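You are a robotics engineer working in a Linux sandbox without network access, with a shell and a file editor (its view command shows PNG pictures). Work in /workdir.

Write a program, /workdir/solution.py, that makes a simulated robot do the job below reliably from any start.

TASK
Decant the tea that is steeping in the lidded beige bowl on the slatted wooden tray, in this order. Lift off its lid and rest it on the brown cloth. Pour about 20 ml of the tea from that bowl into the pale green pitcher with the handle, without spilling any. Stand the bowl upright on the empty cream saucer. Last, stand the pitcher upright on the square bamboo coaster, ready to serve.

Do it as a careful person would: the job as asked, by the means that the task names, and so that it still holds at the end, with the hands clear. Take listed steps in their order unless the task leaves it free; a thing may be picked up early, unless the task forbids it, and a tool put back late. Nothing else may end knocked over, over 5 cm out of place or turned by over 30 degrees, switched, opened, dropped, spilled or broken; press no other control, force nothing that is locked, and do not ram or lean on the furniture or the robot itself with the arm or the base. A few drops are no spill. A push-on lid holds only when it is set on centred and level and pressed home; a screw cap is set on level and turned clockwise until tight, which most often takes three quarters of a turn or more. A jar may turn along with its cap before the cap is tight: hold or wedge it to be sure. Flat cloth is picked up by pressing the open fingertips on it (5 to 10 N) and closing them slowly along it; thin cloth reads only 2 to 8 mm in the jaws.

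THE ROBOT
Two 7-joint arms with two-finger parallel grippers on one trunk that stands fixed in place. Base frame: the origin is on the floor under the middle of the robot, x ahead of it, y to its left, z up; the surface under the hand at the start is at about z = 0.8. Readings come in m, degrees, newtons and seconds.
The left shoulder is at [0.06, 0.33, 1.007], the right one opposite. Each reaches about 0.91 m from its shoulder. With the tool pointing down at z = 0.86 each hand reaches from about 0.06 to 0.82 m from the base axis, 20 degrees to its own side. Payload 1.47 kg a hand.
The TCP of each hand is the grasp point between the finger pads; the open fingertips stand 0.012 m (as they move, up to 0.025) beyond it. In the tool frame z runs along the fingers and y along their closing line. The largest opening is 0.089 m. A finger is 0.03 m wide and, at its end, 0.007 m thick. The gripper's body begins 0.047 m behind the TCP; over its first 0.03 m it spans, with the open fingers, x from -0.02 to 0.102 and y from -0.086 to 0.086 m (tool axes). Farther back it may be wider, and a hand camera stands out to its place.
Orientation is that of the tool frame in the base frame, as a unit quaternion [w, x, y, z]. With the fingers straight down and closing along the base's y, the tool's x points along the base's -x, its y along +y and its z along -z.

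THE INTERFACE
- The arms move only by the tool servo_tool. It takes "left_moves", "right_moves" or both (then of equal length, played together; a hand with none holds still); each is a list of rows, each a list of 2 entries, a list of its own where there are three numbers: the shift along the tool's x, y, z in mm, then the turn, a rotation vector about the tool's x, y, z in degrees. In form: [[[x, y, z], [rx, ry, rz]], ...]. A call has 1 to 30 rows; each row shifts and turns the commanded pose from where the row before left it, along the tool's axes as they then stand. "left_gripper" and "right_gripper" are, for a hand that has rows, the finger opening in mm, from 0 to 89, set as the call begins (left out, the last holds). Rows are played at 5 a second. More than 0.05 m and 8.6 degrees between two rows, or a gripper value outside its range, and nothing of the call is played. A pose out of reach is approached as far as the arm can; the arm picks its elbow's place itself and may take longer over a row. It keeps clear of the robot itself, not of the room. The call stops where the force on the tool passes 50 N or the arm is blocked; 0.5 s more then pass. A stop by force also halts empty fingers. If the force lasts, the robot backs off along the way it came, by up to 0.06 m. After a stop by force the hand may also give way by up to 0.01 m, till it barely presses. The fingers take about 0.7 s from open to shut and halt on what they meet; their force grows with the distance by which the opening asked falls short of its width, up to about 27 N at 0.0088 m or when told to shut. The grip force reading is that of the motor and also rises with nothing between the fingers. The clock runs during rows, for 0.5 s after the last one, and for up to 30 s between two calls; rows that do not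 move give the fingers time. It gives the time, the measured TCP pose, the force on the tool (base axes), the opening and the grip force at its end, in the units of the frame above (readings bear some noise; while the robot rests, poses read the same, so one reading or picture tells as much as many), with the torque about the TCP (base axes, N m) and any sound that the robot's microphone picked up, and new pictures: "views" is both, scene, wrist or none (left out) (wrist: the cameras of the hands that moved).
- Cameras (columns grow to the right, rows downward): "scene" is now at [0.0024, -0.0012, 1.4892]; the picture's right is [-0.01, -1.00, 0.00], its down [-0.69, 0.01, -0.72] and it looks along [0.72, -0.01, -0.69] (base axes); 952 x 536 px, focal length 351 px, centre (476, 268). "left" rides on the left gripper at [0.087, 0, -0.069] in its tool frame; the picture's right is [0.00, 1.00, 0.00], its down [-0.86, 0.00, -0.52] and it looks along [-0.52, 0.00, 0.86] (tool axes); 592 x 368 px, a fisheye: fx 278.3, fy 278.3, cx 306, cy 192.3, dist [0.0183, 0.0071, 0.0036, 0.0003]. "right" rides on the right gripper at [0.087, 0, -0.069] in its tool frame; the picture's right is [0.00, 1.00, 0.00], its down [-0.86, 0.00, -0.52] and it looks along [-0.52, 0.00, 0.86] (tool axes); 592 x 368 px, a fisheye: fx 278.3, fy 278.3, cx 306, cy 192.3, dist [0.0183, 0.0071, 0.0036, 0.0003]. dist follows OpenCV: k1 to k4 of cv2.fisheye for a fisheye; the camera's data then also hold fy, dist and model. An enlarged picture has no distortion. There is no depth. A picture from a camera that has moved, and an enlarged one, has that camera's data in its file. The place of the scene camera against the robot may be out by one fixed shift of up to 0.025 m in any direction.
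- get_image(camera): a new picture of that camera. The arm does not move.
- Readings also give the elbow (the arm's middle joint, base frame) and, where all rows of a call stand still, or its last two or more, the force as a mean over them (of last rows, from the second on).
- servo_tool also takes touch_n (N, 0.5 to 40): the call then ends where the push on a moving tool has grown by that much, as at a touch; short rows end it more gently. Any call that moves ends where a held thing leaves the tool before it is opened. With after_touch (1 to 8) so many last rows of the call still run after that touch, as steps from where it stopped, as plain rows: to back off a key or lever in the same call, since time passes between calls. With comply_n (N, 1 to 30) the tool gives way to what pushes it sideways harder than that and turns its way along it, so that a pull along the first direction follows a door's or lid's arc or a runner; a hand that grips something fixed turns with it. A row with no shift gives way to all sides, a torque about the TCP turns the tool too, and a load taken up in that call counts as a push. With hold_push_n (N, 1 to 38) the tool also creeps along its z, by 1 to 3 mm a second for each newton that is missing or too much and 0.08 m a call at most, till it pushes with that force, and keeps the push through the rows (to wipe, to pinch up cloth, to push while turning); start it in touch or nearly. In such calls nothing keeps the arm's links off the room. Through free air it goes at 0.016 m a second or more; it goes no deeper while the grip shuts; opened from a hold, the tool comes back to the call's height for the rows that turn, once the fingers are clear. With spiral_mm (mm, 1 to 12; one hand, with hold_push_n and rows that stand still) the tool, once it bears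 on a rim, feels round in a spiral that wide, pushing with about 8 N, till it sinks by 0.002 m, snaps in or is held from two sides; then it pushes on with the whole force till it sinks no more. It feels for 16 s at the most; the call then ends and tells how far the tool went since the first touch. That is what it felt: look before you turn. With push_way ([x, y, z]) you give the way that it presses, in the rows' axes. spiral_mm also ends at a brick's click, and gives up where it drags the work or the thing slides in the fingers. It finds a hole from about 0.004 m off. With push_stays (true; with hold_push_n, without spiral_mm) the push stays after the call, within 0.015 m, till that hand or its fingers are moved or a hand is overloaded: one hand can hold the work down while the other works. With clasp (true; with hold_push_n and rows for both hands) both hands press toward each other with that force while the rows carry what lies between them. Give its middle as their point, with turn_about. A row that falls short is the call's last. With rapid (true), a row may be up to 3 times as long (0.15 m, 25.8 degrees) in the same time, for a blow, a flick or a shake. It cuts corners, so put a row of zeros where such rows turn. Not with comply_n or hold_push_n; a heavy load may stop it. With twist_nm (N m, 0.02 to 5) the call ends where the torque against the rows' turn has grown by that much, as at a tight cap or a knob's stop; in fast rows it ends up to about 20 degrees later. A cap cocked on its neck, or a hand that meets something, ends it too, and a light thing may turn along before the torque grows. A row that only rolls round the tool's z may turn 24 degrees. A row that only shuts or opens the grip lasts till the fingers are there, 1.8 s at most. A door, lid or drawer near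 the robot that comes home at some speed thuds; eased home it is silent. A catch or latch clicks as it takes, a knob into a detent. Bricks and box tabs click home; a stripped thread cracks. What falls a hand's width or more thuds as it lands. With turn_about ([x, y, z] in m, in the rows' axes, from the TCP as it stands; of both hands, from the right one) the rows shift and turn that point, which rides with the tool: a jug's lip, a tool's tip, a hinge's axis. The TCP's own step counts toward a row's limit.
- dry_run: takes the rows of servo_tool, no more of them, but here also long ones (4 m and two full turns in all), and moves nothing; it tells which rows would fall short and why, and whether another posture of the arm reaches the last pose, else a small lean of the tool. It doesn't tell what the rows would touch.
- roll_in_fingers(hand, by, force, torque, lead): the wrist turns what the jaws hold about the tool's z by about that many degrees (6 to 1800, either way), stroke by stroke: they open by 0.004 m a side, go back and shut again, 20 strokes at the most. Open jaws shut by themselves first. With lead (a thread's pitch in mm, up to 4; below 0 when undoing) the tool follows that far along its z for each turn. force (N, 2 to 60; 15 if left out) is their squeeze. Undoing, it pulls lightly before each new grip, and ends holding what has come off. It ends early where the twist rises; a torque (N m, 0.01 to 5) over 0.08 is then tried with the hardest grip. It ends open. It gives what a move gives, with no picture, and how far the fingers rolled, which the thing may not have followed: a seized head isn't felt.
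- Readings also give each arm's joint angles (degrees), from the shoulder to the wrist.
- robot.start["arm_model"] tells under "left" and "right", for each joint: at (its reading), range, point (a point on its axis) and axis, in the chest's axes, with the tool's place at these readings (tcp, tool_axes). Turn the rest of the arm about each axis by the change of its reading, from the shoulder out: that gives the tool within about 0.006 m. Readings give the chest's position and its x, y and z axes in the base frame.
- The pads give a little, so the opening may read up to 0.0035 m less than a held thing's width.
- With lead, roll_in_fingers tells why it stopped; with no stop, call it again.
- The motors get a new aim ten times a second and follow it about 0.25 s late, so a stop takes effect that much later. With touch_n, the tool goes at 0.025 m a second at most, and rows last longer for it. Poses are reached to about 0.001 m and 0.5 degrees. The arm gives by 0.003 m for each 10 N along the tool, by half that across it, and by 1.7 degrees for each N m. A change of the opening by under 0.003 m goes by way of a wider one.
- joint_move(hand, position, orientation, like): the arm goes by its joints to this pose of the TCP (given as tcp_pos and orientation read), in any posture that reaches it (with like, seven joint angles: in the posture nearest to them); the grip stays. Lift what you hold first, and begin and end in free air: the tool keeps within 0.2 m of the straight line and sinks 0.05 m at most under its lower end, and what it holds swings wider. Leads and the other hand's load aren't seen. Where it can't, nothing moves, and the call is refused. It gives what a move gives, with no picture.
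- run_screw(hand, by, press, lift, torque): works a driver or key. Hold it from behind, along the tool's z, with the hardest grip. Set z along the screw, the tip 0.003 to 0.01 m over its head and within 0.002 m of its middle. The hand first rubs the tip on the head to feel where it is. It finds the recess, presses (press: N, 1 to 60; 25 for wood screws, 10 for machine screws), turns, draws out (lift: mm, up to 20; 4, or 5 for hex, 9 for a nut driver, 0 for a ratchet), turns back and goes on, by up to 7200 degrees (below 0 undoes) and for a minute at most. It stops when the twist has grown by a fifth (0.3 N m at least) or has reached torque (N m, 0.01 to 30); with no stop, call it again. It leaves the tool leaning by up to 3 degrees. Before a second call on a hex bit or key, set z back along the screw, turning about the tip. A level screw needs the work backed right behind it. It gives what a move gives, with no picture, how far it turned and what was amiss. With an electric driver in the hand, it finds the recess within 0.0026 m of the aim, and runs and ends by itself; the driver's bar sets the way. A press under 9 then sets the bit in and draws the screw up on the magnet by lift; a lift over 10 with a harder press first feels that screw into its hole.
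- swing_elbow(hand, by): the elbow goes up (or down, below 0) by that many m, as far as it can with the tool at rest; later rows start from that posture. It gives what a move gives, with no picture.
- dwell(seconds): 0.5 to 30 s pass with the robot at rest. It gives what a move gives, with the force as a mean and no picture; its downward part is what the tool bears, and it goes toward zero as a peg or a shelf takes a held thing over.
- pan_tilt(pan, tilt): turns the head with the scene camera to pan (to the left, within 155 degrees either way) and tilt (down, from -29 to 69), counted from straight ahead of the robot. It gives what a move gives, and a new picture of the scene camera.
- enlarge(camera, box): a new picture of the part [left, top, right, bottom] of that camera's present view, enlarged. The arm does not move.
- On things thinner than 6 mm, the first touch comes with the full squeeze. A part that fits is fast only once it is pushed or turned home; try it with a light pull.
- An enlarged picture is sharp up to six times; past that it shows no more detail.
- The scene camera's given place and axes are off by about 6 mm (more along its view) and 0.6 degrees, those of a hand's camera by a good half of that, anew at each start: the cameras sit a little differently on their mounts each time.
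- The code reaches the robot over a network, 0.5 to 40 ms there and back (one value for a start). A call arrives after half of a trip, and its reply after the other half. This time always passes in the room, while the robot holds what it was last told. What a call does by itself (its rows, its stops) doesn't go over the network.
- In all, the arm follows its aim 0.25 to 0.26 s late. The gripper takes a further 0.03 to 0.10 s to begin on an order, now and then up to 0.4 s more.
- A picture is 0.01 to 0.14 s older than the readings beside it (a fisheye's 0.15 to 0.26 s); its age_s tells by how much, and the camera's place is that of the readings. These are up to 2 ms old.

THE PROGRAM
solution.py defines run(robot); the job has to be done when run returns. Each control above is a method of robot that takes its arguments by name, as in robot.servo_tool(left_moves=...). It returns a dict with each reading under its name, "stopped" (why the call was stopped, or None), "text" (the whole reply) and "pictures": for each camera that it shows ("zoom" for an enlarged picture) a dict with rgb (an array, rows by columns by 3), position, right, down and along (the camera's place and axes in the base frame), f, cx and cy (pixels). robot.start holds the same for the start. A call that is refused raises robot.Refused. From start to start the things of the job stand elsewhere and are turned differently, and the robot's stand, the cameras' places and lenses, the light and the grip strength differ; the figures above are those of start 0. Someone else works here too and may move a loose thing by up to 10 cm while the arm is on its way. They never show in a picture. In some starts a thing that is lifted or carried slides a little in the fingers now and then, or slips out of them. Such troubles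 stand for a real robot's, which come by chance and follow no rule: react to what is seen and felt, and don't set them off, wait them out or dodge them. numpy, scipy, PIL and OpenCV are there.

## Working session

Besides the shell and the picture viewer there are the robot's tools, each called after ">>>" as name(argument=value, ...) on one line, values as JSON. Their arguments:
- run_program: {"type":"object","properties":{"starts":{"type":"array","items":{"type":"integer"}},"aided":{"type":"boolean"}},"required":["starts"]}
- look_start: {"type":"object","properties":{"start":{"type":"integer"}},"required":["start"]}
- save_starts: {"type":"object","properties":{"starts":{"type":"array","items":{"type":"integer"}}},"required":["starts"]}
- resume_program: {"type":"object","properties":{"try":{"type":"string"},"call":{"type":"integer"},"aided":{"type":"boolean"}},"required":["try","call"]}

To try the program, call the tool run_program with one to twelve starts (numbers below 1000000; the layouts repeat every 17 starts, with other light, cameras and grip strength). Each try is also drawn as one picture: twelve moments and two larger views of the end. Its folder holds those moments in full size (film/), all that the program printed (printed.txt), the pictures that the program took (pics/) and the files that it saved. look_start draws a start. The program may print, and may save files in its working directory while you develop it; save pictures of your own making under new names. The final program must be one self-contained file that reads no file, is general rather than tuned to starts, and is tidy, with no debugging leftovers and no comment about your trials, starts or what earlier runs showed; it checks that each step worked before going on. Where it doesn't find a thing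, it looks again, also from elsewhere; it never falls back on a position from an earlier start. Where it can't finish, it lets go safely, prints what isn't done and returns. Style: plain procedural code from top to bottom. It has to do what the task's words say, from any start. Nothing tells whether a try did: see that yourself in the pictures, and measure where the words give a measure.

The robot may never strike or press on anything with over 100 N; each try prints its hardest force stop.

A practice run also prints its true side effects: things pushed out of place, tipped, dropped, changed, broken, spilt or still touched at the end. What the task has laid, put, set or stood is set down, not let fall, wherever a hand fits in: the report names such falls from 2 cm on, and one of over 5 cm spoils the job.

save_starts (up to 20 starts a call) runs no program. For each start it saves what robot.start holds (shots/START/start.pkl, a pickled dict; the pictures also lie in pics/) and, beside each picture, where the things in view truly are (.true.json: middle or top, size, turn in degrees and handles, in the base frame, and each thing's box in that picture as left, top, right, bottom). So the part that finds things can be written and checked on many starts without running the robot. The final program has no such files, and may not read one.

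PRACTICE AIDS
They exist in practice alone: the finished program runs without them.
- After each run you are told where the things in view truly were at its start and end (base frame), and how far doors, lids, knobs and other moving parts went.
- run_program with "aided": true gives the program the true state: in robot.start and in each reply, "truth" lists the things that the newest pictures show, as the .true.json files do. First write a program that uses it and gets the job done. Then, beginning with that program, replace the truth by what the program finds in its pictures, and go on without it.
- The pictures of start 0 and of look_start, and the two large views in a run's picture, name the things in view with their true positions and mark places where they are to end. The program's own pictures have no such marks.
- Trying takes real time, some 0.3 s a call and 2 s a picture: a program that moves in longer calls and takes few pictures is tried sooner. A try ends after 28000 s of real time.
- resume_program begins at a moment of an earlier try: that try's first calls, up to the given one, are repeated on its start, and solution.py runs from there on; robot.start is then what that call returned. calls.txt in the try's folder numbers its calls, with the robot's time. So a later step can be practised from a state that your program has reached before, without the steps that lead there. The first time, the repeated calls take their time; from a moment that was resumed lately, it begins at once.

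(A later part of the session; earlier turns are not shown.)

```bash
cd /workdir; cat src/a_head.py src/e_steps.py
```

```text
"""Decant tea: lid onto the cloth, 20 ml into the pitcher, bowl onto the saucer, pitcher onto the coaster.

Lengths are in metres, angles in degrees, volumes in ml; places are in the base frame.
"""
from collections import namedtuple

import cv2
import numpy as np
from scipy.optimize import least_squares
from scipy.spatial.transform import Rotation

UP = np.array([0.0, 0.0, 1.0])
SHOULDER = {"left": np.array([0.06, 0.33]), "right": np.array([0.06, -0.33])}
INWARD = {"left": -1, "right": 1}  # sign of a turn toward the robot's middle
CAMERA_PLACE = np.array([0.087, 0.0, -0.069])  # hand camera, in the tool frame
CAMERA_VIEW = np.array([-0.52, 0.0, 0.854])
FINGER_CORNER = np.array([-0.014, 0.0, 0.023])  # lower corner of the nearly shut fingertips
COUNTER, TRAY = 0.800, 0.850  # heights of the two work surfaces

# Ranges of hue, saturation and lightness, all taken against the grey of the counter.
COLOURS = {
    "grey": ((-181, 181), (-1.0, 0.16), (-0.8, 0.7)),
    "beige": ((8, 30), (0.27, 1.0), (-1.0, 0.6)),
    "wall": ((0, 45), (0.27, 2.0), (-2.5, 0.6)),
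    "cream": ((3, 32), (0.11, 0.42), (0.2, 1.3)),
    "brown": ((10, 36), (0.16, 0.30), (-0.5, 0.35)),
    "green": ((-60, -4), (0.10, 0.7), (-1.0, 1.1)),
    "bamboo": ((18, 42), (0.28, 1.2), (-0.7, 0.7)),
    "red": ((42, 80), (0.55, 3.0), (-2.0, 0.5)),
}
# size is a radius or half a side; height is that of the outline over what the thing stands on;
# insets are the distances inside a round outline at which the colour has to show.
Thing = namedtuple("Thing", "colour outline size height insets least_score")
THINGS = {
    "bowl": Thing("beige", "disc", 0.0460, 0.0555, (0.008,), 0.72),
    "saucer": Thing("cream", "disc", 0.0510, 0.0110, (0.008, 0.018), 0.40),
    "lid": Thing("beige", "disc", 0.0370, 0.0025, (0.008,), 0.40),
    "cup": Thing("green", "disc", 0.0370, 0.0320, (0.005,), 0.50),
    "pitcher": Thing("green", "ring", 0.0360, 0.0730, (0.008,), 0.50),
    "coaster": Thing("bamboo", "square", 0.0425, 0.0070, (), 0.56),
    "cloth": Thing("brown", "square", 0.0820, 0.0040, (), 0.56),
}
# The inside of the bowl: volume of tea, and the depth under the rim and radius of its surface.
TEA_ML = (4, 8, 15, 24, 35, 48, 61)
TEA_DEPTH = (0.0437, 0.0414, 0.0381, 0.0342, 0.0302, 0.0258, 0.0217)
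TEA_RADIUS = (0.0215, 0.0237, 0.0260, 0.0279, 0.0297, 0.0313, 0.0326)
# Openings of the fingers in mm: on the way in, asked on shutting, on a good hold, least with the thing
# between them, on letting go.
Grip = namedtuple("Grip", "before shutting holding least after")
GRIPS = {
    "lid": Grip(38, 10, 20.5, 14, 45),
    "bowl": Grip(89, 70.6, 71.0, 0, 85),  # it hangs by its flaring wall; a squeeze would shoot it out like a pip
    "pitcher": Grip(89, 68, 78.5, 70, 89),
}
SQUEEZE_MM = 10  # how far the fingers are asked to shut past the lid's knob and the pitcher

WANTED_ML = 20.0
POUR_TILT, POUR_LEFT_ML, POUR_ML_PER_DEGREE = 53.2, 15.0, 1.9  # what stays in the tipped bowl
BOWL_HEIGHT, BOWL_RADIUS = THINGS["bowl"].height, THINGS["bowl"].size
LID_SEAT = 0.0075  # the lid's edge, under the bowl's rim
PITCHER_HOLD = 0.035  # height of the TCP over the pitcher's foot, with the pads on its belly
PITCHER_NECK_HOLD, PITCHER_NECK_MM = 0.065, 76.5  # the same once it has slid down, and the opening that tells so
WELL = 0.004  # floor of the saucer and of the coaster, over what they stand on
# Heights at which a load's foot is carried: the bowl's, the lid's and the pitcher's.
CARRY, OVER_CUPS, OVER_COUNTER, OVER_COASTER = TRAY + 0.087, TRAY + 0.042, COUNTER + 0.015, COUNTER + 0.045


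# ---------------------------------------------------------------- the steps

def look_round(job):
    """Find everything, and bring the head's camera into line with the right hand's."""
    for hand in SHOULDER:
        park(job, hand)
        picture(job, hand)
    search(job, ["bowl", "cloth", "pitcher", "coaster"])
    seen_by_head = job["place"]["bowl"]
    calibrate(job, "right")
    error = job["place"]["bowl"] - seen_by_head
    if np.linalg.norm(error) < 0.06:
        job["mount"]["scene"][:3] += error
        job["tray"] += error[:2].astype(np.float32)
        for name in "cloth", "pitcher", "coaster":
            job["place"][name] = job["place"][name] + error


def sidelong(hand, place):
    """Heading for the lid: a near place is met from the side, so that the wrist never stands straight."""
    return bearing(hand, place) + INWARD[hand] * np.interp(apart(place, SHOULDER[hand]), (0.6, 0.72), (35, 0))


def survey_lid(job, hand):
    """Middle and axis of the edge of a lid that has got away."""
    for look in range(3):
        if look == 2:
            park(job, hand)
            search(job, ["lid"])
        target = at_height(job["place"]["lid"], TRAY + 0.03)
        place, axes = view_pose(target, bearing(hand, target), 58, 0.21)
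        rise(job, hand)
        travel(job, hand, place, axes)
        pics = []
        for aside in 0, -0.06, 0.06:
            move(job, hand, place + aside * axes[:, 1], axes, **{hand + "_gripper": 89})
            pics.append(picture(job, hand))
        job["place"]["lid"], up, score = find_fallen_lid(pics, target, job["place"]["bowl"])
        if score > 0.45:
            return job["place"]["lid"], up
    raise RuntimeError("can't make out the knob of the lid")


def lift_lid(job, hand):
    """Take the lid by its knob, off the bowl or from wherever it has come to lie, and lift it a little."""
    if "lid" in job["place"]:
        edge, up = survey_lid(job, hand)
        foot = edge - THINGS["lid"].height * up
        downhill = np.degrees(np.arctan2(up[1], up[0]))  # along it, neither finger is lower than the other
        heading = downhill if up[2] < 0.9 and abs(downhill - bearing(hand, foot)) < 115 else sidelong(hand, foot)
    else:
        if pose(job, hand)[0][2] > 1.15:
            go_over(job, hand, "bowl")
        sight(job, hand, "bowl", lambda rim: (rim + 0.09 * UP, tool_axes(bearing(hand, rim), 50)))
        foot, up = job["place"]["bowl"] - LID_SEAT * UP, UP
        heading = bearing(hand, foot)
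    lean = np.degrees(np.arcsin(up @ way(heading)))
    pitch = np.interp(lean, (-20, 0, 30, 60), (70, 50, 50, 25))  # against the lid; the hand points well down
    axes = tipping(up) @ tool_axes(heading, pitch)
    place = foot + 0.014 * up - axes @ FINGER_CORNER
    move(job, hand, place + 0.04 * UP, axes, **{hand + "_gripper": GRIPS["lid"].before})
    take(job, hand, "lid", foot, place, heading, pitch, up)
    shift(job, hand, max(OVER_CUPS - foot[2], 0.027 + 0.04 * np.linalg.norm(up[:2])) * UP, speed=0.05)


def rest_lid(job):
    hand = handier(job["place"]["cloth"], 0.81, job["place"]["bowl"], 0.80)
    if hand == "left":
        park(job, "right")
    if not job["mount"][hand].any():
        calibrate(job, hand)
    lift_lid(job, hand)

    def before(cloth):
        heading = sidelong(hand, cloth)
        return carrying(job["load"][hand], at_height(cloth - 0.09 * way(heading), OVER_CUPS), heading)
    sight(job, hand, "cloth", before, 0.03)
    cloth = job["place"]["cloth"]
    heading = sidelong(hand, cloth)
    spot = cloth - np.clip(apart(cloth, SHOULDER[hand]) - 0.82, 0, 0.04) * way(heading)
    set_down(job, hand, spot, heading)

    pic = sight(job, hand, "lid", lambda lid: view_pose(lid, heading, 50, 0.24))
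    check_stands(job, pic, "lid", "cloth", 0.05)
    if hand == "left":
        park(job, hand)


def free_heading(job, pic):
    """Heading from which the open fingers best clear the cups and the saucer beside the bowl."""
    foot = job["place"]["bowl"] - BOWL_HEIGHT * UP
    neighbours = []
    for name in "cup", "cup", "saucer":
        found = find(pic, name, at_height(foot, TRAY + THINGS[name].height), 0.16, job["tray"],
                     [place for place, _ in neighbours])
        if found is not None:
            neighbours.append((found, THINGS[name].size + 0.001))
            job["place"][name] = found
    fingers = np.array([[x, y, z] for x in (-0.015, 0, 0.015) for y in (-0.0515, 0.0515)
                        for z in np.linspace(-0.045, 0.012, 20)])
    easiest = bearing("right", foot) + 55

    def merit(heading):
        place, pitch = cradle(foot, heading)
        points = place + fingers @ tool_axes(heading, pitch).T
        gaps = [np.hypot(np.maximum(np.linalg.norm((points - rim)[:, :2], axis=1) - radius, 0),
                         np.maximum(points[:, 2] - rim[2], 0)).min() for rim, radius in neighbours]
        return min(gaps + [0.008]) - 0.00005 * abs(heading - easiest)
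    return max(easiest + np.arange(-90, 32, 2), key=merit)


def lift_bowl(job):
    """Shut the fingers loosely round the bowl and lift it, so that it hangs between them."""
    heading = free_heading(job, go_over(job, "right", "bowl"))

    def before(rim, up=0.0):
        place, pitch = cradle(rim - BOWL_HEIGHT * UP, heading)
        axes = tool_axes(heading, pitch)
        return place - 0.075 * axes[:, 2] + up * UP, axes
    rim = job["place"]["bowl"]
    move(job, "right", *before(rim, 0.06))
    sight(job, "right", "bowl", before)
    if apart(job["place"]["bowl"], rim) > 0.008:
        raise RuntimeError("the bowl has been moved")
    foot = job["place"]["bowl"] - BOWL_HEIGHT * UP
    place, pitch = cradle(foot, heading)
    take(job, "right", "bowl", foot, place, heading, pitch)
    move(job, "right", place + 0.045 * UP, tool_axes(heading, pitch / 2), speed=0.03)
    watch_bowl(job)
    move(job, "right", *carrying(job["load"]["right"], at_height(foot, CARRY), heading), speed=0.05)


def measure_tea(job):
    """Hold the bowl level, let the tea come to rest and tell how much it is."""
    load = job["load"]["right"]
    for _ in range(3):
        place, axes = pose(job, "right")
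        move(job, "right", place + 0.005 * UP, tipping(axes @ load["up"]).T @ axes, spin=10)
        rest(job, "right", 4)
        pic = watch_bowl(job, [156, 110, 456, 368])
        place, axes = pose(job, "right")
        up = axes @ load["up"]
        volume = tea_volume(pic, place + axes @ load["foot"] + BOWL_HEIGHT * up, up)
        if volume is not None and up[2] > np.cos(np.radians(4)):
            return volume
    raise RuntimeError("can't make out the level of the tea")


def pouring_pose(job, rim, tilt, back=0.0, aside=0.006):
    """Tool pose with the bowl tipped to the right by tilt, and its lip over the pitcher's rim or off to a side."""
    load = job["load"]["right"]
    heading = bearing("right", rim) + np.interp(apart(rim, SHOULDER["right"]), (0.25, 0.45, 0.7), (85, 68, 55))
    downhill = tool_axes(heading, load["pitch"], roll_for(load, 48)).T @ -UP
    outward = downhill - (downhill @ load["up"]) * load["up"]
    lip = load["foot"] + BOWL_HEIGHT * load["up"] + BOWL_RADIUS * unit(outward)
    place = rim - back * way(heading) + aside * way(heading + 90) + np.interp(tilt, (0, 38), (0.12, 0.042)) * UP
    axes = tool_axes(heading, load["pitch"], roll_for(load, tilt))
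    return place - axes @ lip, axes


def tip_bowl(job, steepest):
    """Tip the bowl over the pitcher in stages, watching how it hangs; returns the tilt that it reached."""
    rim = job["place"]["pitcher"]
    for tilt in 38, steepest - 7, steepest - 3, steepest:
        move(job, "right", *pouring_pose(job, rim, tilt), spin=5)
        if tilt == steepest:
            rest(job, "right", 12)
        watch_bowl(job)
    reached = np.degrees(np.arccos(pose(job, "right")[1][2] @ job["load"]["right"]["up"]))
    move(job, "right", *pouring_pose(job, rim, 32), spin=15)
    rest(job, "right", 3)
    return reached


def pour_tea(job):
    def level_beside():
        move(job, "right", *pouring_pose(job, job["place"]["pitcher"], 0, 0.04, 0.04), spin=20)
        return measure_tea(job)

    lift_bowl(job)
    left = level_beside()
    keep = job.setdefault("tea at first", left) - WANTED_ML
    job.setdefault("tilt", POUR_TILT - (keep - POUR_LEFT_ML) / POUR_ML_PER_DEGREE)
    for _ in range(4):
        if left < keep + 2.5:
            break
        sight(job, "right", "pitcher", lambda rim: pouring_pose(job, rim, 26, 0.04, 0.04))
        sight(job, "right", "pitcher", lambda rim: pouring_pose(job, rim, 32), 0.005)
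        reached = tip_bowl(job, job["tilt"])
        left = level_beside()
        job["tilt"] = reached + min((left - keep) / POUR_ML_PER_DEGREE, 8)
    print(f"Poured {job['tea at first'] - left:.0f} ml.")
    if abs(left - keep) > 5:
        raise RuntimeError(f"that is not about {WANTED_ML:.0f} ml")


def stand_bowl(job):
    if not job["load"]["right"]:
        lift_bowl(job)
    if "saucer" not in job["place"]:
        search(job, ["saucer"])

    def beside(saucer, tilt=30):
        """The rolled hand's camera sees past the bowl."""
        heading = bearing("right", saucer) + 50
        foot = at_height(saucer - 0.07 * way(heading) + 0.12 * way(heading + 90), CARRY + 0.015)
        return carrying(job["load"]["right"], foot, heading, tilt)
    move(job, "right", *beside(job["place"]["saucer"], 0))
    sight(job, "right", "saucer", beside)
    saucer = job["place"]["saucer"]
    heading = bearing("right", saucer) + 50
    set_down(job, "right", at_height(saucer, TRAY + WELL), heading)

    pic = sight(job, "right", "bowl", lambda rim: view_pose(rim, heading, 20, 0.16))
    if fit_free_rim(pic, "bowl", job["place"]["bowl"], UP)[1][2] < np.cos(np.radians(8)):
        raise RuntimeError("the bowl does not stand upright")
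    check_stands(job, pic, "bowl", "saucer", 0.008)


def stand_pitcher(job):
    hand = handier(job["place"]["pitcher"], 0.65, job["place"]["coaster"], 0.70)
    if hand == "left":
        park(job, "right")
    handle = handle_heading(go_over(job, hand, "pitcher"), job["place"]["pitcher"])
    if handle is None:
        raise RuntimeError("can't see the pitcher's handle")
    rim = job["place"]["pitcher"]
    offset = np.clip((handle - bearing(hand, rim) + 90) % 180 - 90, -65, 65)
    heading = bearing(hand, rim) + offset
    axes = tool_axes(heading, 90)
    move(job, hand, rim + 0.08 * UP, axes, **{hand + "_gripper": 89})
    sight(job, hand, "pitcher", lambda seen: (seen + 0.04 * UP, axes))
    if apart(job["place"]["pitcher"], rim) > 0.012:
        raise RuntimeError("the pitcher has been moved")
    rim = job["place"]["pitcher"]
    foot = rim - THINGS["pitcher"].height * UP
    take(job, hand, "pitcher", foot, foot + PITCHER_HOLD * UP, heading, 90)
    load = job["load"][hand]

    def facing(coaster):
        """Sideways where the reach allows, so that the handle points past the tray."""
        aside = np.interp(apart(coaster, SHOULDER[hand]), (0.55, 0.68), (85, 0))
        return bearing(hand, coaster) + np.copysign(aside, offset)

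    coaster = job["place"]["coaster"]
    if apart(foot, coaster) > 0.13:
        move(job, hand, *carrying(load, at_height(foot, OVER_COUNTER), heading), speed=0.05)
        foot, heading = coaster + (foot - coaster) * 0.11 / apart(foot, coaster), facing(coaster)
        move(job, hand, *carrying(load, at_height(foot, OVER_COUNTER), heading), speed=0.1)
    move(job, hand, *carrying(load, at_height(foot, OVER_COASTER), heading), speed=0.05)
    sight(job, hand, "coaster", lambda coaster: carrying(
        load, at_height(coaster - 0.055 * way(facing(coaster)), OVER_COASTER), facing(coaster)))
    coaster = job["place"]["coaster"]
    set_down(job, hand, at_height(coaster, COUNTER + WELL), facing(coaster))

    axes = pose(job, hand)[1]
    pic = sight(job, hand, "pitcher", lambda seen: (seen + 0.09 * UP, axes))
    check_stands(job, pic, "pitcher", "coaster", 0.012)
    park(job, hand)


def attempt(job, action):
    """Carry out an action; False, with the reason printed, if it failed."""
    try:
        action(job)
        return True
    except (RuntimeError, job["robot"].Refused) as trouble:
        print(f"{action.__name__}: {trouble}")
        return False


def run(robot):
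    job = {"robot": robot, "now": robot.start, "place": {}, "missing": [], "tray": None, "grey": {},
           "mount": {camera: np.zeros(6) for camera in ("scene", "left", "right")},
           "load": {"right": None, "left": None}}
    steps = [(look_round, "finding the things"), (rest_lid, "lid on the cloth"),
             (pour_tea, "tea in the pitcher"), (stand_bowl, "bowl on the saucer"),
             (stand_pitcher, "pitcher on the coaster")]
    for index, (step, _) in enumerate(steps):
        for _ in range(6):
            if attempt(job, step):
                break
            if attempt(job, let_go) or attempt(job, let_go):
                attempt(job, search_again)
        else:
            print("Not done: " + ", ".join(what for _, what in steps[index:]) + ".")
            return
    print("The tea is decanted and ready to serve.")
```

```bash
cd /workdir; cat src/d_arm.py
```

```text
# ---------------------------------------------------------------- moving

def pose(job, hand):
    w, x, y, z = job["now"][hand + "_orientation"]
    return np.array(job["now"][hand + "_tcp_pos"]), Rotation.from_quat([x, y, z, w]).as_matrix()


def turn_between(axes, other):
    return Rotation.from_matrix(axes.T @ other).as_rotvec(degrees=True)


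def miss(job, hand, place, axes):
    """How far the hand is from a pose, in units of what counts as having reached it."""
    reached, reached_axes = pose(job, hand)
    return max(np.linalg.norm(reached - place) / 0.006, np.linalg.norm(turn_between(reached_axes, axes)) / 2.5)


def servo(job, hand, rows, **options):
    """Play the rows and make sure that a load is still held firmly. Returns why they were stopped, or None."""
    job["now"] = job["robot"].servo_tool(**{hand + "_moves": rows}, **options)
    stopped = job["now"]["stopped"]
    if job["load"][hand]:
        check_load(job, hand)
    return stopped


def play(job, hand, poses, **options):
    """Lead the hand through these poses. True if the touch asked for ended the way."""
    rows, (place, axes) = [], pose(job, hand)
    for next_place, next_axes in poses:
        rows.append([(axes.T @ (next_place - place) * 1000).tolist(), turn_between(axes, next_axes).tolist()])
        place, axes = next_place, next_axes
    for first in range(0, len(rows), 30):
        stopped = servo(job, hand, rows[first:first + 30], **options)
        if stopped and "left the tool" in stopped:  # but it has been caught again: go on from here
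            nearest = np.argmin([miss(job, hand, *aim) for aim in poses])
            return play(job, hand, poses[nearest:], **options)
        if stopped and "touch_n" in options:
            return True
        if stopped:
            raise RuntimeError(stopped)
    if miss(job, hand, place, axes) > 1:
        raise RuntimeError(f"the {hand} hand fell short of its aim")
    return False


def move(job, hand, place, axes, speed=0.13, spin=30, **options):
    """Straight, eased move that ends at rest."""
    start, start_axes = pose(job, hand)
    turn = turn_between(start_axes, axes)
    count = int(np.ceil(5 * max(np.linalg.norm(place - start) / speed, np.linalg.norm(turn) / spin, 0.2)))
    shares = np.cumsum([1 / 3, 2 / 3] + [1] * (count - 1) + [2 / 3, 1 / 3, 0]) / (count + 1)
    return play(job, hand, [(start + k * (place - start),
                             start_axes @ Rotation.from_rotvec(k * turn, degrees=True).as_matrix())
                            for k in shares], **options)


def shift(job, hand, by, **options):
    place, axes = pose(job, hand)
    return move(job, hand, place + by, axes, **options)


def rest(job, hand, rows):
    play(job, hand, [pose(job, hand)] * rows)


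def travel(job, hand, place, axes):
    """Take the empty hand by its joints to a pose in free air, with the elbow up."""
    x, y, z, w = Rotation.from_matrix(axes).as_quat().tolist()
    job["now"] = job["robot"].joint_move(hand=hand, position=place.tolist(), orientation=[w, x, y, z],
                                         like=[INWARD[hand] * float(bearing(hand, place)), 0, 0, 110, 0, 40, 0])
    if job["now"]["stopped"]:
        raise RuntimeError(job["now"]["stopped"])


def rise(job, hand):
    """Lift the empty hand clear of everything on the counter."""
    short = 1.03 - pose(job, hand)[0][2]
    if short > 0.01:
        shift(job, hand, short * UP)


def park(job, hand):
    rise(job, hand)
    travel(job, hand, np.array([0.47, 1.15 * SHOULDER[hand][1], 1.22]), tool_axes(0, 45))


def handier(left_place, right_reach, right_place, left_reach):
    """The right hand, unless the left place is beyond it and the right place is within the left's reach."""
    beyond = apart(left_place, SHOULDER["right"]) > right_reach
    return "left" if beyond and apart(right_place, SHOULDER["left"]) < left_reach else "right"


# ---------------------------------------------------------------- holding

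def opening(job, hand):
    return job["now"][hand + "_width"] * 1000


def set_fingers(job, hand, width, lift=0.0):
    place, axes = pose(job, hand)
    play(job, hand, [(place + lift * UP, axes)] * 3, **{hand + "_gripper": float(width)})


def over_tray(job, place):
    return cv2.pointPolygonTest(job["tray"], place[:2].tolist(), False) > 0


def lose_load(job, hand):
    """Note that the load is gone, and expect it under the hand."""
    load, job["load"][hand] = job["load"][hand], None
    place, axes = pose(job, hand)
    foot = place + axes @ load["foot"]
    ground = TRAY if over_tray(job, foot) else COUNTER
    job["place"][load["name"]] = at_height(foot, ground + THINGS[load["name"]].height)
    raise RuntimeError(f"the {load['name']} is not in the fingers")


def check_load(job, hand):
    """Tell from the opening of the fingers whether their load has slid or is gone, and keep up the squeeze."""
    load = job["load"][hand]
    name, width = load["name"], opening(job, hand)
    if width < GRIPS[name].least:
        lose_load(job, hand)
    if name == "pitcher" and width < PITCHER_NECK_MM:
        load["foot"][2] = PITCHER_NECK_HOLD
    if name != "bowl" and width < load["asked"] + SQUEEZE_MM - 1.5:
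        load["asked"] = width - SQUEEZE_MM
        servo(job, hand, [[[0, 0, 0], [0, 0, 0]]] * 2, **{hand + "_gripper": load["asked"]})


def take(job, hand, name, foot, place, heading, pitch, up=UP):
    """Feel the way in to the given tool pose and shut the fingers on the thing at foot, whose axis is up."""
    grip, axes = GRIPS[name], tipping(up) @ tool_axes(heading, pitch)
    if move(job, hand, place, axes, speed=0.02, touch_n=3, **{hand + "_gripper": grip.before}):
        if np.linalg.norm(pose(job, hand)[0] - place) > 0.005:
            raise RuntimeError(f"the fingers met something on their way to the {name}")
        set_fingers(job, hand, grip.before, 0.003)
    set_fingers(job, hand, grip.shutting)
    if abs(opening(job, hand) - grip.holding) > 5:
        raise RuntimeError(f"the fingers have no good hold of the {name}")
    place, axes = pose(job, hand)
    job["load"][hand] = {"name": name, "foot": axes.T @ (foot - place), "up": axes.T @ up, "pitch": pitch,
                         "home": (foot, heading), "asked": grip.shutting}
    check_load(job, hand)


def cradle(foot, heading):
    """Place and pitch of the hand that has the standing bowl low between its fingers, just clear of the tray."""
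    return foot + 0.0228 * UP - 0.013 * way(heading), 27


def lower_bowl(job, foot, heading):
    """Bring the bowl down at foot as far as the fingers clear a saucer, then ease them till it stands."""
    load, axes = job["load"]["right"], tool_axes(heading, 24)
    move(job, "right", *carrying(load, at_height(foot, CARRY), heading))
    move(job, "right", foot + 0.025 * UP - axes @ load["foot"], axes, speed=0.05, spin=20)
    watch_bowl(job)
    place = at_height(foot - axes @ (load["foot"] + 0.03 * load["up"]), foot[2] + 0.027)
    move(job, "right", at_height(place, pose(job, "right")[0][2] - 0.008), axes, speed=0.02)
    for _ in range(3):
        touched = move(job, "right", place, axes, speed=0.007, touch_n=2)
        job["load"]["right"] = None
        set_fingers(job, "right", min(opening(job, "right") + 3.5, 85))
        if not touched or pose(job, "right")[0][2] < place[2] + 0.002:
            return


def set_down(job, hand, foot, heading):
    """Lower the load till it stands at foot, let go and draw the fingers back."""
    load = job["load"][hand]
    if load["name"] == "bowl":
        lower_bowl(job, foot, heading)
    else:
        move(job, hand, *carrying(load, foot + 0.025 * UP, heading), speed=0.06)
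        if not move(job, hand, *carrying(load, foot - 0.012 * UP, heading), speed=0.007, touch_n=1.5):
            raise RuntimeError(f"the {load['name']} found nothing to stand on")
    job["load"][hand] = None
    job["place"][load["name"]] = foot + THINGS[load["name"]].height * UP
    set_fingers(job, hand, min(opening(job, hand) + 3.5, 89), 0.001)
    draw_back(job, hand, GRIPS[load["name"]].after)


def draw_back(job, hand, width):
    set_fingers(job, hand, width, 0.001)
    shift(job, hand, -0.07 * pose(job, hand)[1][:, 2], speed=0.05)


def let_go(job):
    """Stand what is held back where it was taken from, and take both hands out of the way."""
    for hand, load in job["load"].items():
        place, axes = pose(job, hand)
        if load:
            forward = axes @ tool_axes(0, load["pitch"])[0]
            foot, heading = load["home"]
            height = OVER_COASTER if load["name"] == "pitcher" else CARRY
            move(job, hand, *carrying(load, at_height(place + axes @ load["foot"], height),
                                      np.degrees(np.arctan2(forward[1], forward[0]))), speed=0.05)
            move(job, hand, *carrying(load, at_height(foot, height), heading))
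            set_down(job, hand, foot, heading)
        elif place[2] < 1.0:
            draw_back(job, hand, GRIPS["lid"].before if opening(job, hand) < 50 else 89)  # no wider than needed
        park(job, hand)


# ---------------------------------------------------------------- looking

def picture(job, camera, box=None):
    """A new picture, with the camera's mounting error taken out and the hand and its load masked."""
    if box:
        raw = job["robot"].enlarge(camera=camera, box=box)["pictures"]["zoom"]
    else:
        raw = job["robot"].get_image(camera=camera)["pictures"][camera]
    place, axes = (None, np.eye(3)) if camera == "scene" else pose(job, camera)
    pic = remount(prepare(raw, axes), job["mount"][camera])
    if camera not in job["grey"]:
        job["grey"][camera] = counter_grey(pic)
    pic["tone"] -= job["grey"][camera]
    pic["tone"] -= exposure(pic)
    if camera == "scene":
        return pic
    load = job["load"][camera]
    if load:
        if load["name"] == "bowl":
            pic["bowl in view"] = follow_bowl(pic, load, place, axes)
        if load["name"] == "pitcher":  # its handle and spout
            pic["hidden"] |= cv2.dilate(has_colour(pic["tone"], "green").astype(np.uint8), np.ones((7, 7)))
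        hide_round(pic, load["name"], place + axes @ load["foot"], axes @ load["up"])
    half = job["now"][camera + "_width"] / 2
    finger = np.array([[x, half + y, z] for x in (-0.017, 0.017)
                       for y, z in ((0, 0.022), (0.012, 0.022), (0, -0.047), (0.04, -0.047))])
    for side in (-1, 1):
        hide(pic, place + finger * [1, side, 1] @ axes.T)
    return pic


def follow_bowl(pic, load, place, axes):
    """Update how the bowl hangs in the fingers from its rim; False if the rim can't be made out."""
    rim = place + axes @ (load["foot"] + BOWL_HEIGHT * load["up"])
    for guess in (0, 0, 0), (0.008, 0, 0), (0, 0, 0.008), (-0.008, 0, 0), (0, 0, -0.008):
        middle, axis, share = fit_free_rim(pic, "bowl", rim + axes @ guess, axes @ load["up"])
        if share > 0.6:
            break
    else:
        return False
    slid = np.linalg.norm(middle - rim) > 0.004 or axis @ axes @ load["up"] < np.cos(np.radians(3.5))
    if slid or axis[2] > np.cos(np.radians(20)):  # tea at the lip of a tipped bowl blurs its rim
        load["up"], load["foot"] = axes.T @ axis, axes.T @ (middle - BOWL_HEIGHT * axis - place)
        lean = np.degrees(np.arcsin(-load["up"][2]))
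        load["pitch"] = np.clip(0.55 * lean, 0, 15)  # bowl nearly level, and no slope down to the fingertips
    return True


def watch_bowl(job, box=None):
    """A picture that shows the bowl in the fingers."""
    for _ in range(3):
        pic = picture(job, "right", box)
        if pic["bowl in view"]:
            return pic
        rest(job, "right", 3)
    lose_load(job, "right")


def locate(job, pic, name, near, reach):
    """Find a thing in a picture; the lid is not to be mistaken for the other things of its colour."""
    shun = [job["place"][other] for other in ("bowl", "coaster") if name == "lid"]
    return find(pic, name, near, reach, job["tray"], shun)


def search(job, names):
    """Find things with the head's camera, turning it this way and that until all are seen."""
    missing = job["missing"] = list(names)
    for pan, tilt in (0, 52), (-25, 50), (25, 50), (0, 38):
        if not np.allclose(job["now"]["head pan, tilt"], (pan, tilt), atol=1):
            job["now"] = job["robot"].pan_tilt(pan=pan, tilt=tilt)
        pic = picture(job, "scene")
        if job["tray"] is None:
            job["tray"] = tray_outline(pic)
        for name in missing.copy() if job["tray"] is not None else ():
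            first_height = (TRAY if name in ("bowl", "saucer") else COUNTER) + THINGS[name].height
            height = job["place"][name][2] if name in job["place"] else first_height
            found = locate(job, pic, name, np.array([0.5, 0.0, height]), 0.7)
            if found is not None:
                job["place"][name] = found
                missing.remove(name)
        if not missing:
            return
    raise RuntimeError("can't see the " + " or the ".join(missing))


def search_again(job):
    """Look once more for what the head could not see, now that no arm is in the way."""
    if job["missing"]:
        search(job, job["missing"])


def sight(job, hand, name, view, tolerance=0.015):
    """Take up the pose view(place of the thing) and look, until it is seen where it was expected."""
    for _ in range(6):
        expected = job["place"][name]
        move(job, hand, *view(expected))
        pic = picture(job, hand)
        found = locate(job, pic, name, expected, 0.13)
        if found is None:
            search(job, [name])
            continue
        job["place"][name] = found
        if apart(found, expected) < tolerance:
            return pic
    raise RuntimeError(f"can't get a steady view of the {name}")


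def go_over(job, hand, name):
    """Bring the empty hand over a thing and look straight down on it."""
    def view(place):
        return view_pose(place, bearing(hand, place), 58, 0.25)
    rise(job, hand)
    travel(job, hand, *view(job["place"][name]))
    return sight(job, hand, name, view)


def calibrate(job, hand):
    """Work out how the hand's camera sits on its mount from four views of the bowl's rim."""
    pic = go_over(job, hand, "bowl")
    views = [(pic, fit_level_rim(pic, "bowl", job["place"]["bowl"], np.eye(3)))]
    for turn, pitch in (50, 30), (10, 65), (-35, 45):
        pic = sight(job, hand, "bowl",
                    lambda rim: view_pose(rim, bearing(hand, rim) + INWARD[hand] * turn, pitch, 0.21))
        views.append((pic, fit_level_rim(pic, "bowl", job["place"]["bowl"], np.eye(3))))

    def direction_and_range(pic, point):
        return np.append(project(pic, point) / 0.5, np.linalg.norm(point - pic["position"]) / 0.001)

    def residuals(x):
        """Misses of the views, and the mounting error itself, each in units of its usual size."""
        misses = [direction_and_range(remount(pic, x[:6]), job["place"]["bowl"] + [*x[6:], 0])
                  - direction_and_range(pic, seen) for pic, seen in views]
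        return np.concatenate(misses + [x[:3] / 0.004, x[3:6] / 0.007])

    fit = least_squares(residuals, np.zeros(8), x_scale=0.001)
    if abs(fit.fun).max() > 6:
        raise RuntimeError("the views of the bowl disagree")
    job["mount"][hand], job["place"]["bowl"] = fit.x[:6], job["place"]["bowl"] + [*fit.x[6:], 0]


def check_stands(job, pic, name, base, tolerance):
    """Make sure that the thing just seen is on its base, and that the base doesn't show somewhere else."""
    hide_round(pic, name, job["place"][name] - THINGS[name].height * UP, UP)
    found = locate(job, pic, base, job["place"][base], 0.13)
    if found is not None:
        job["place"][base] = found
    if apart(job["place"][name], job["place"][base]) > tolerance:
        raise RuntimeError(f"the {name} is not in the middle of the {base}")
```

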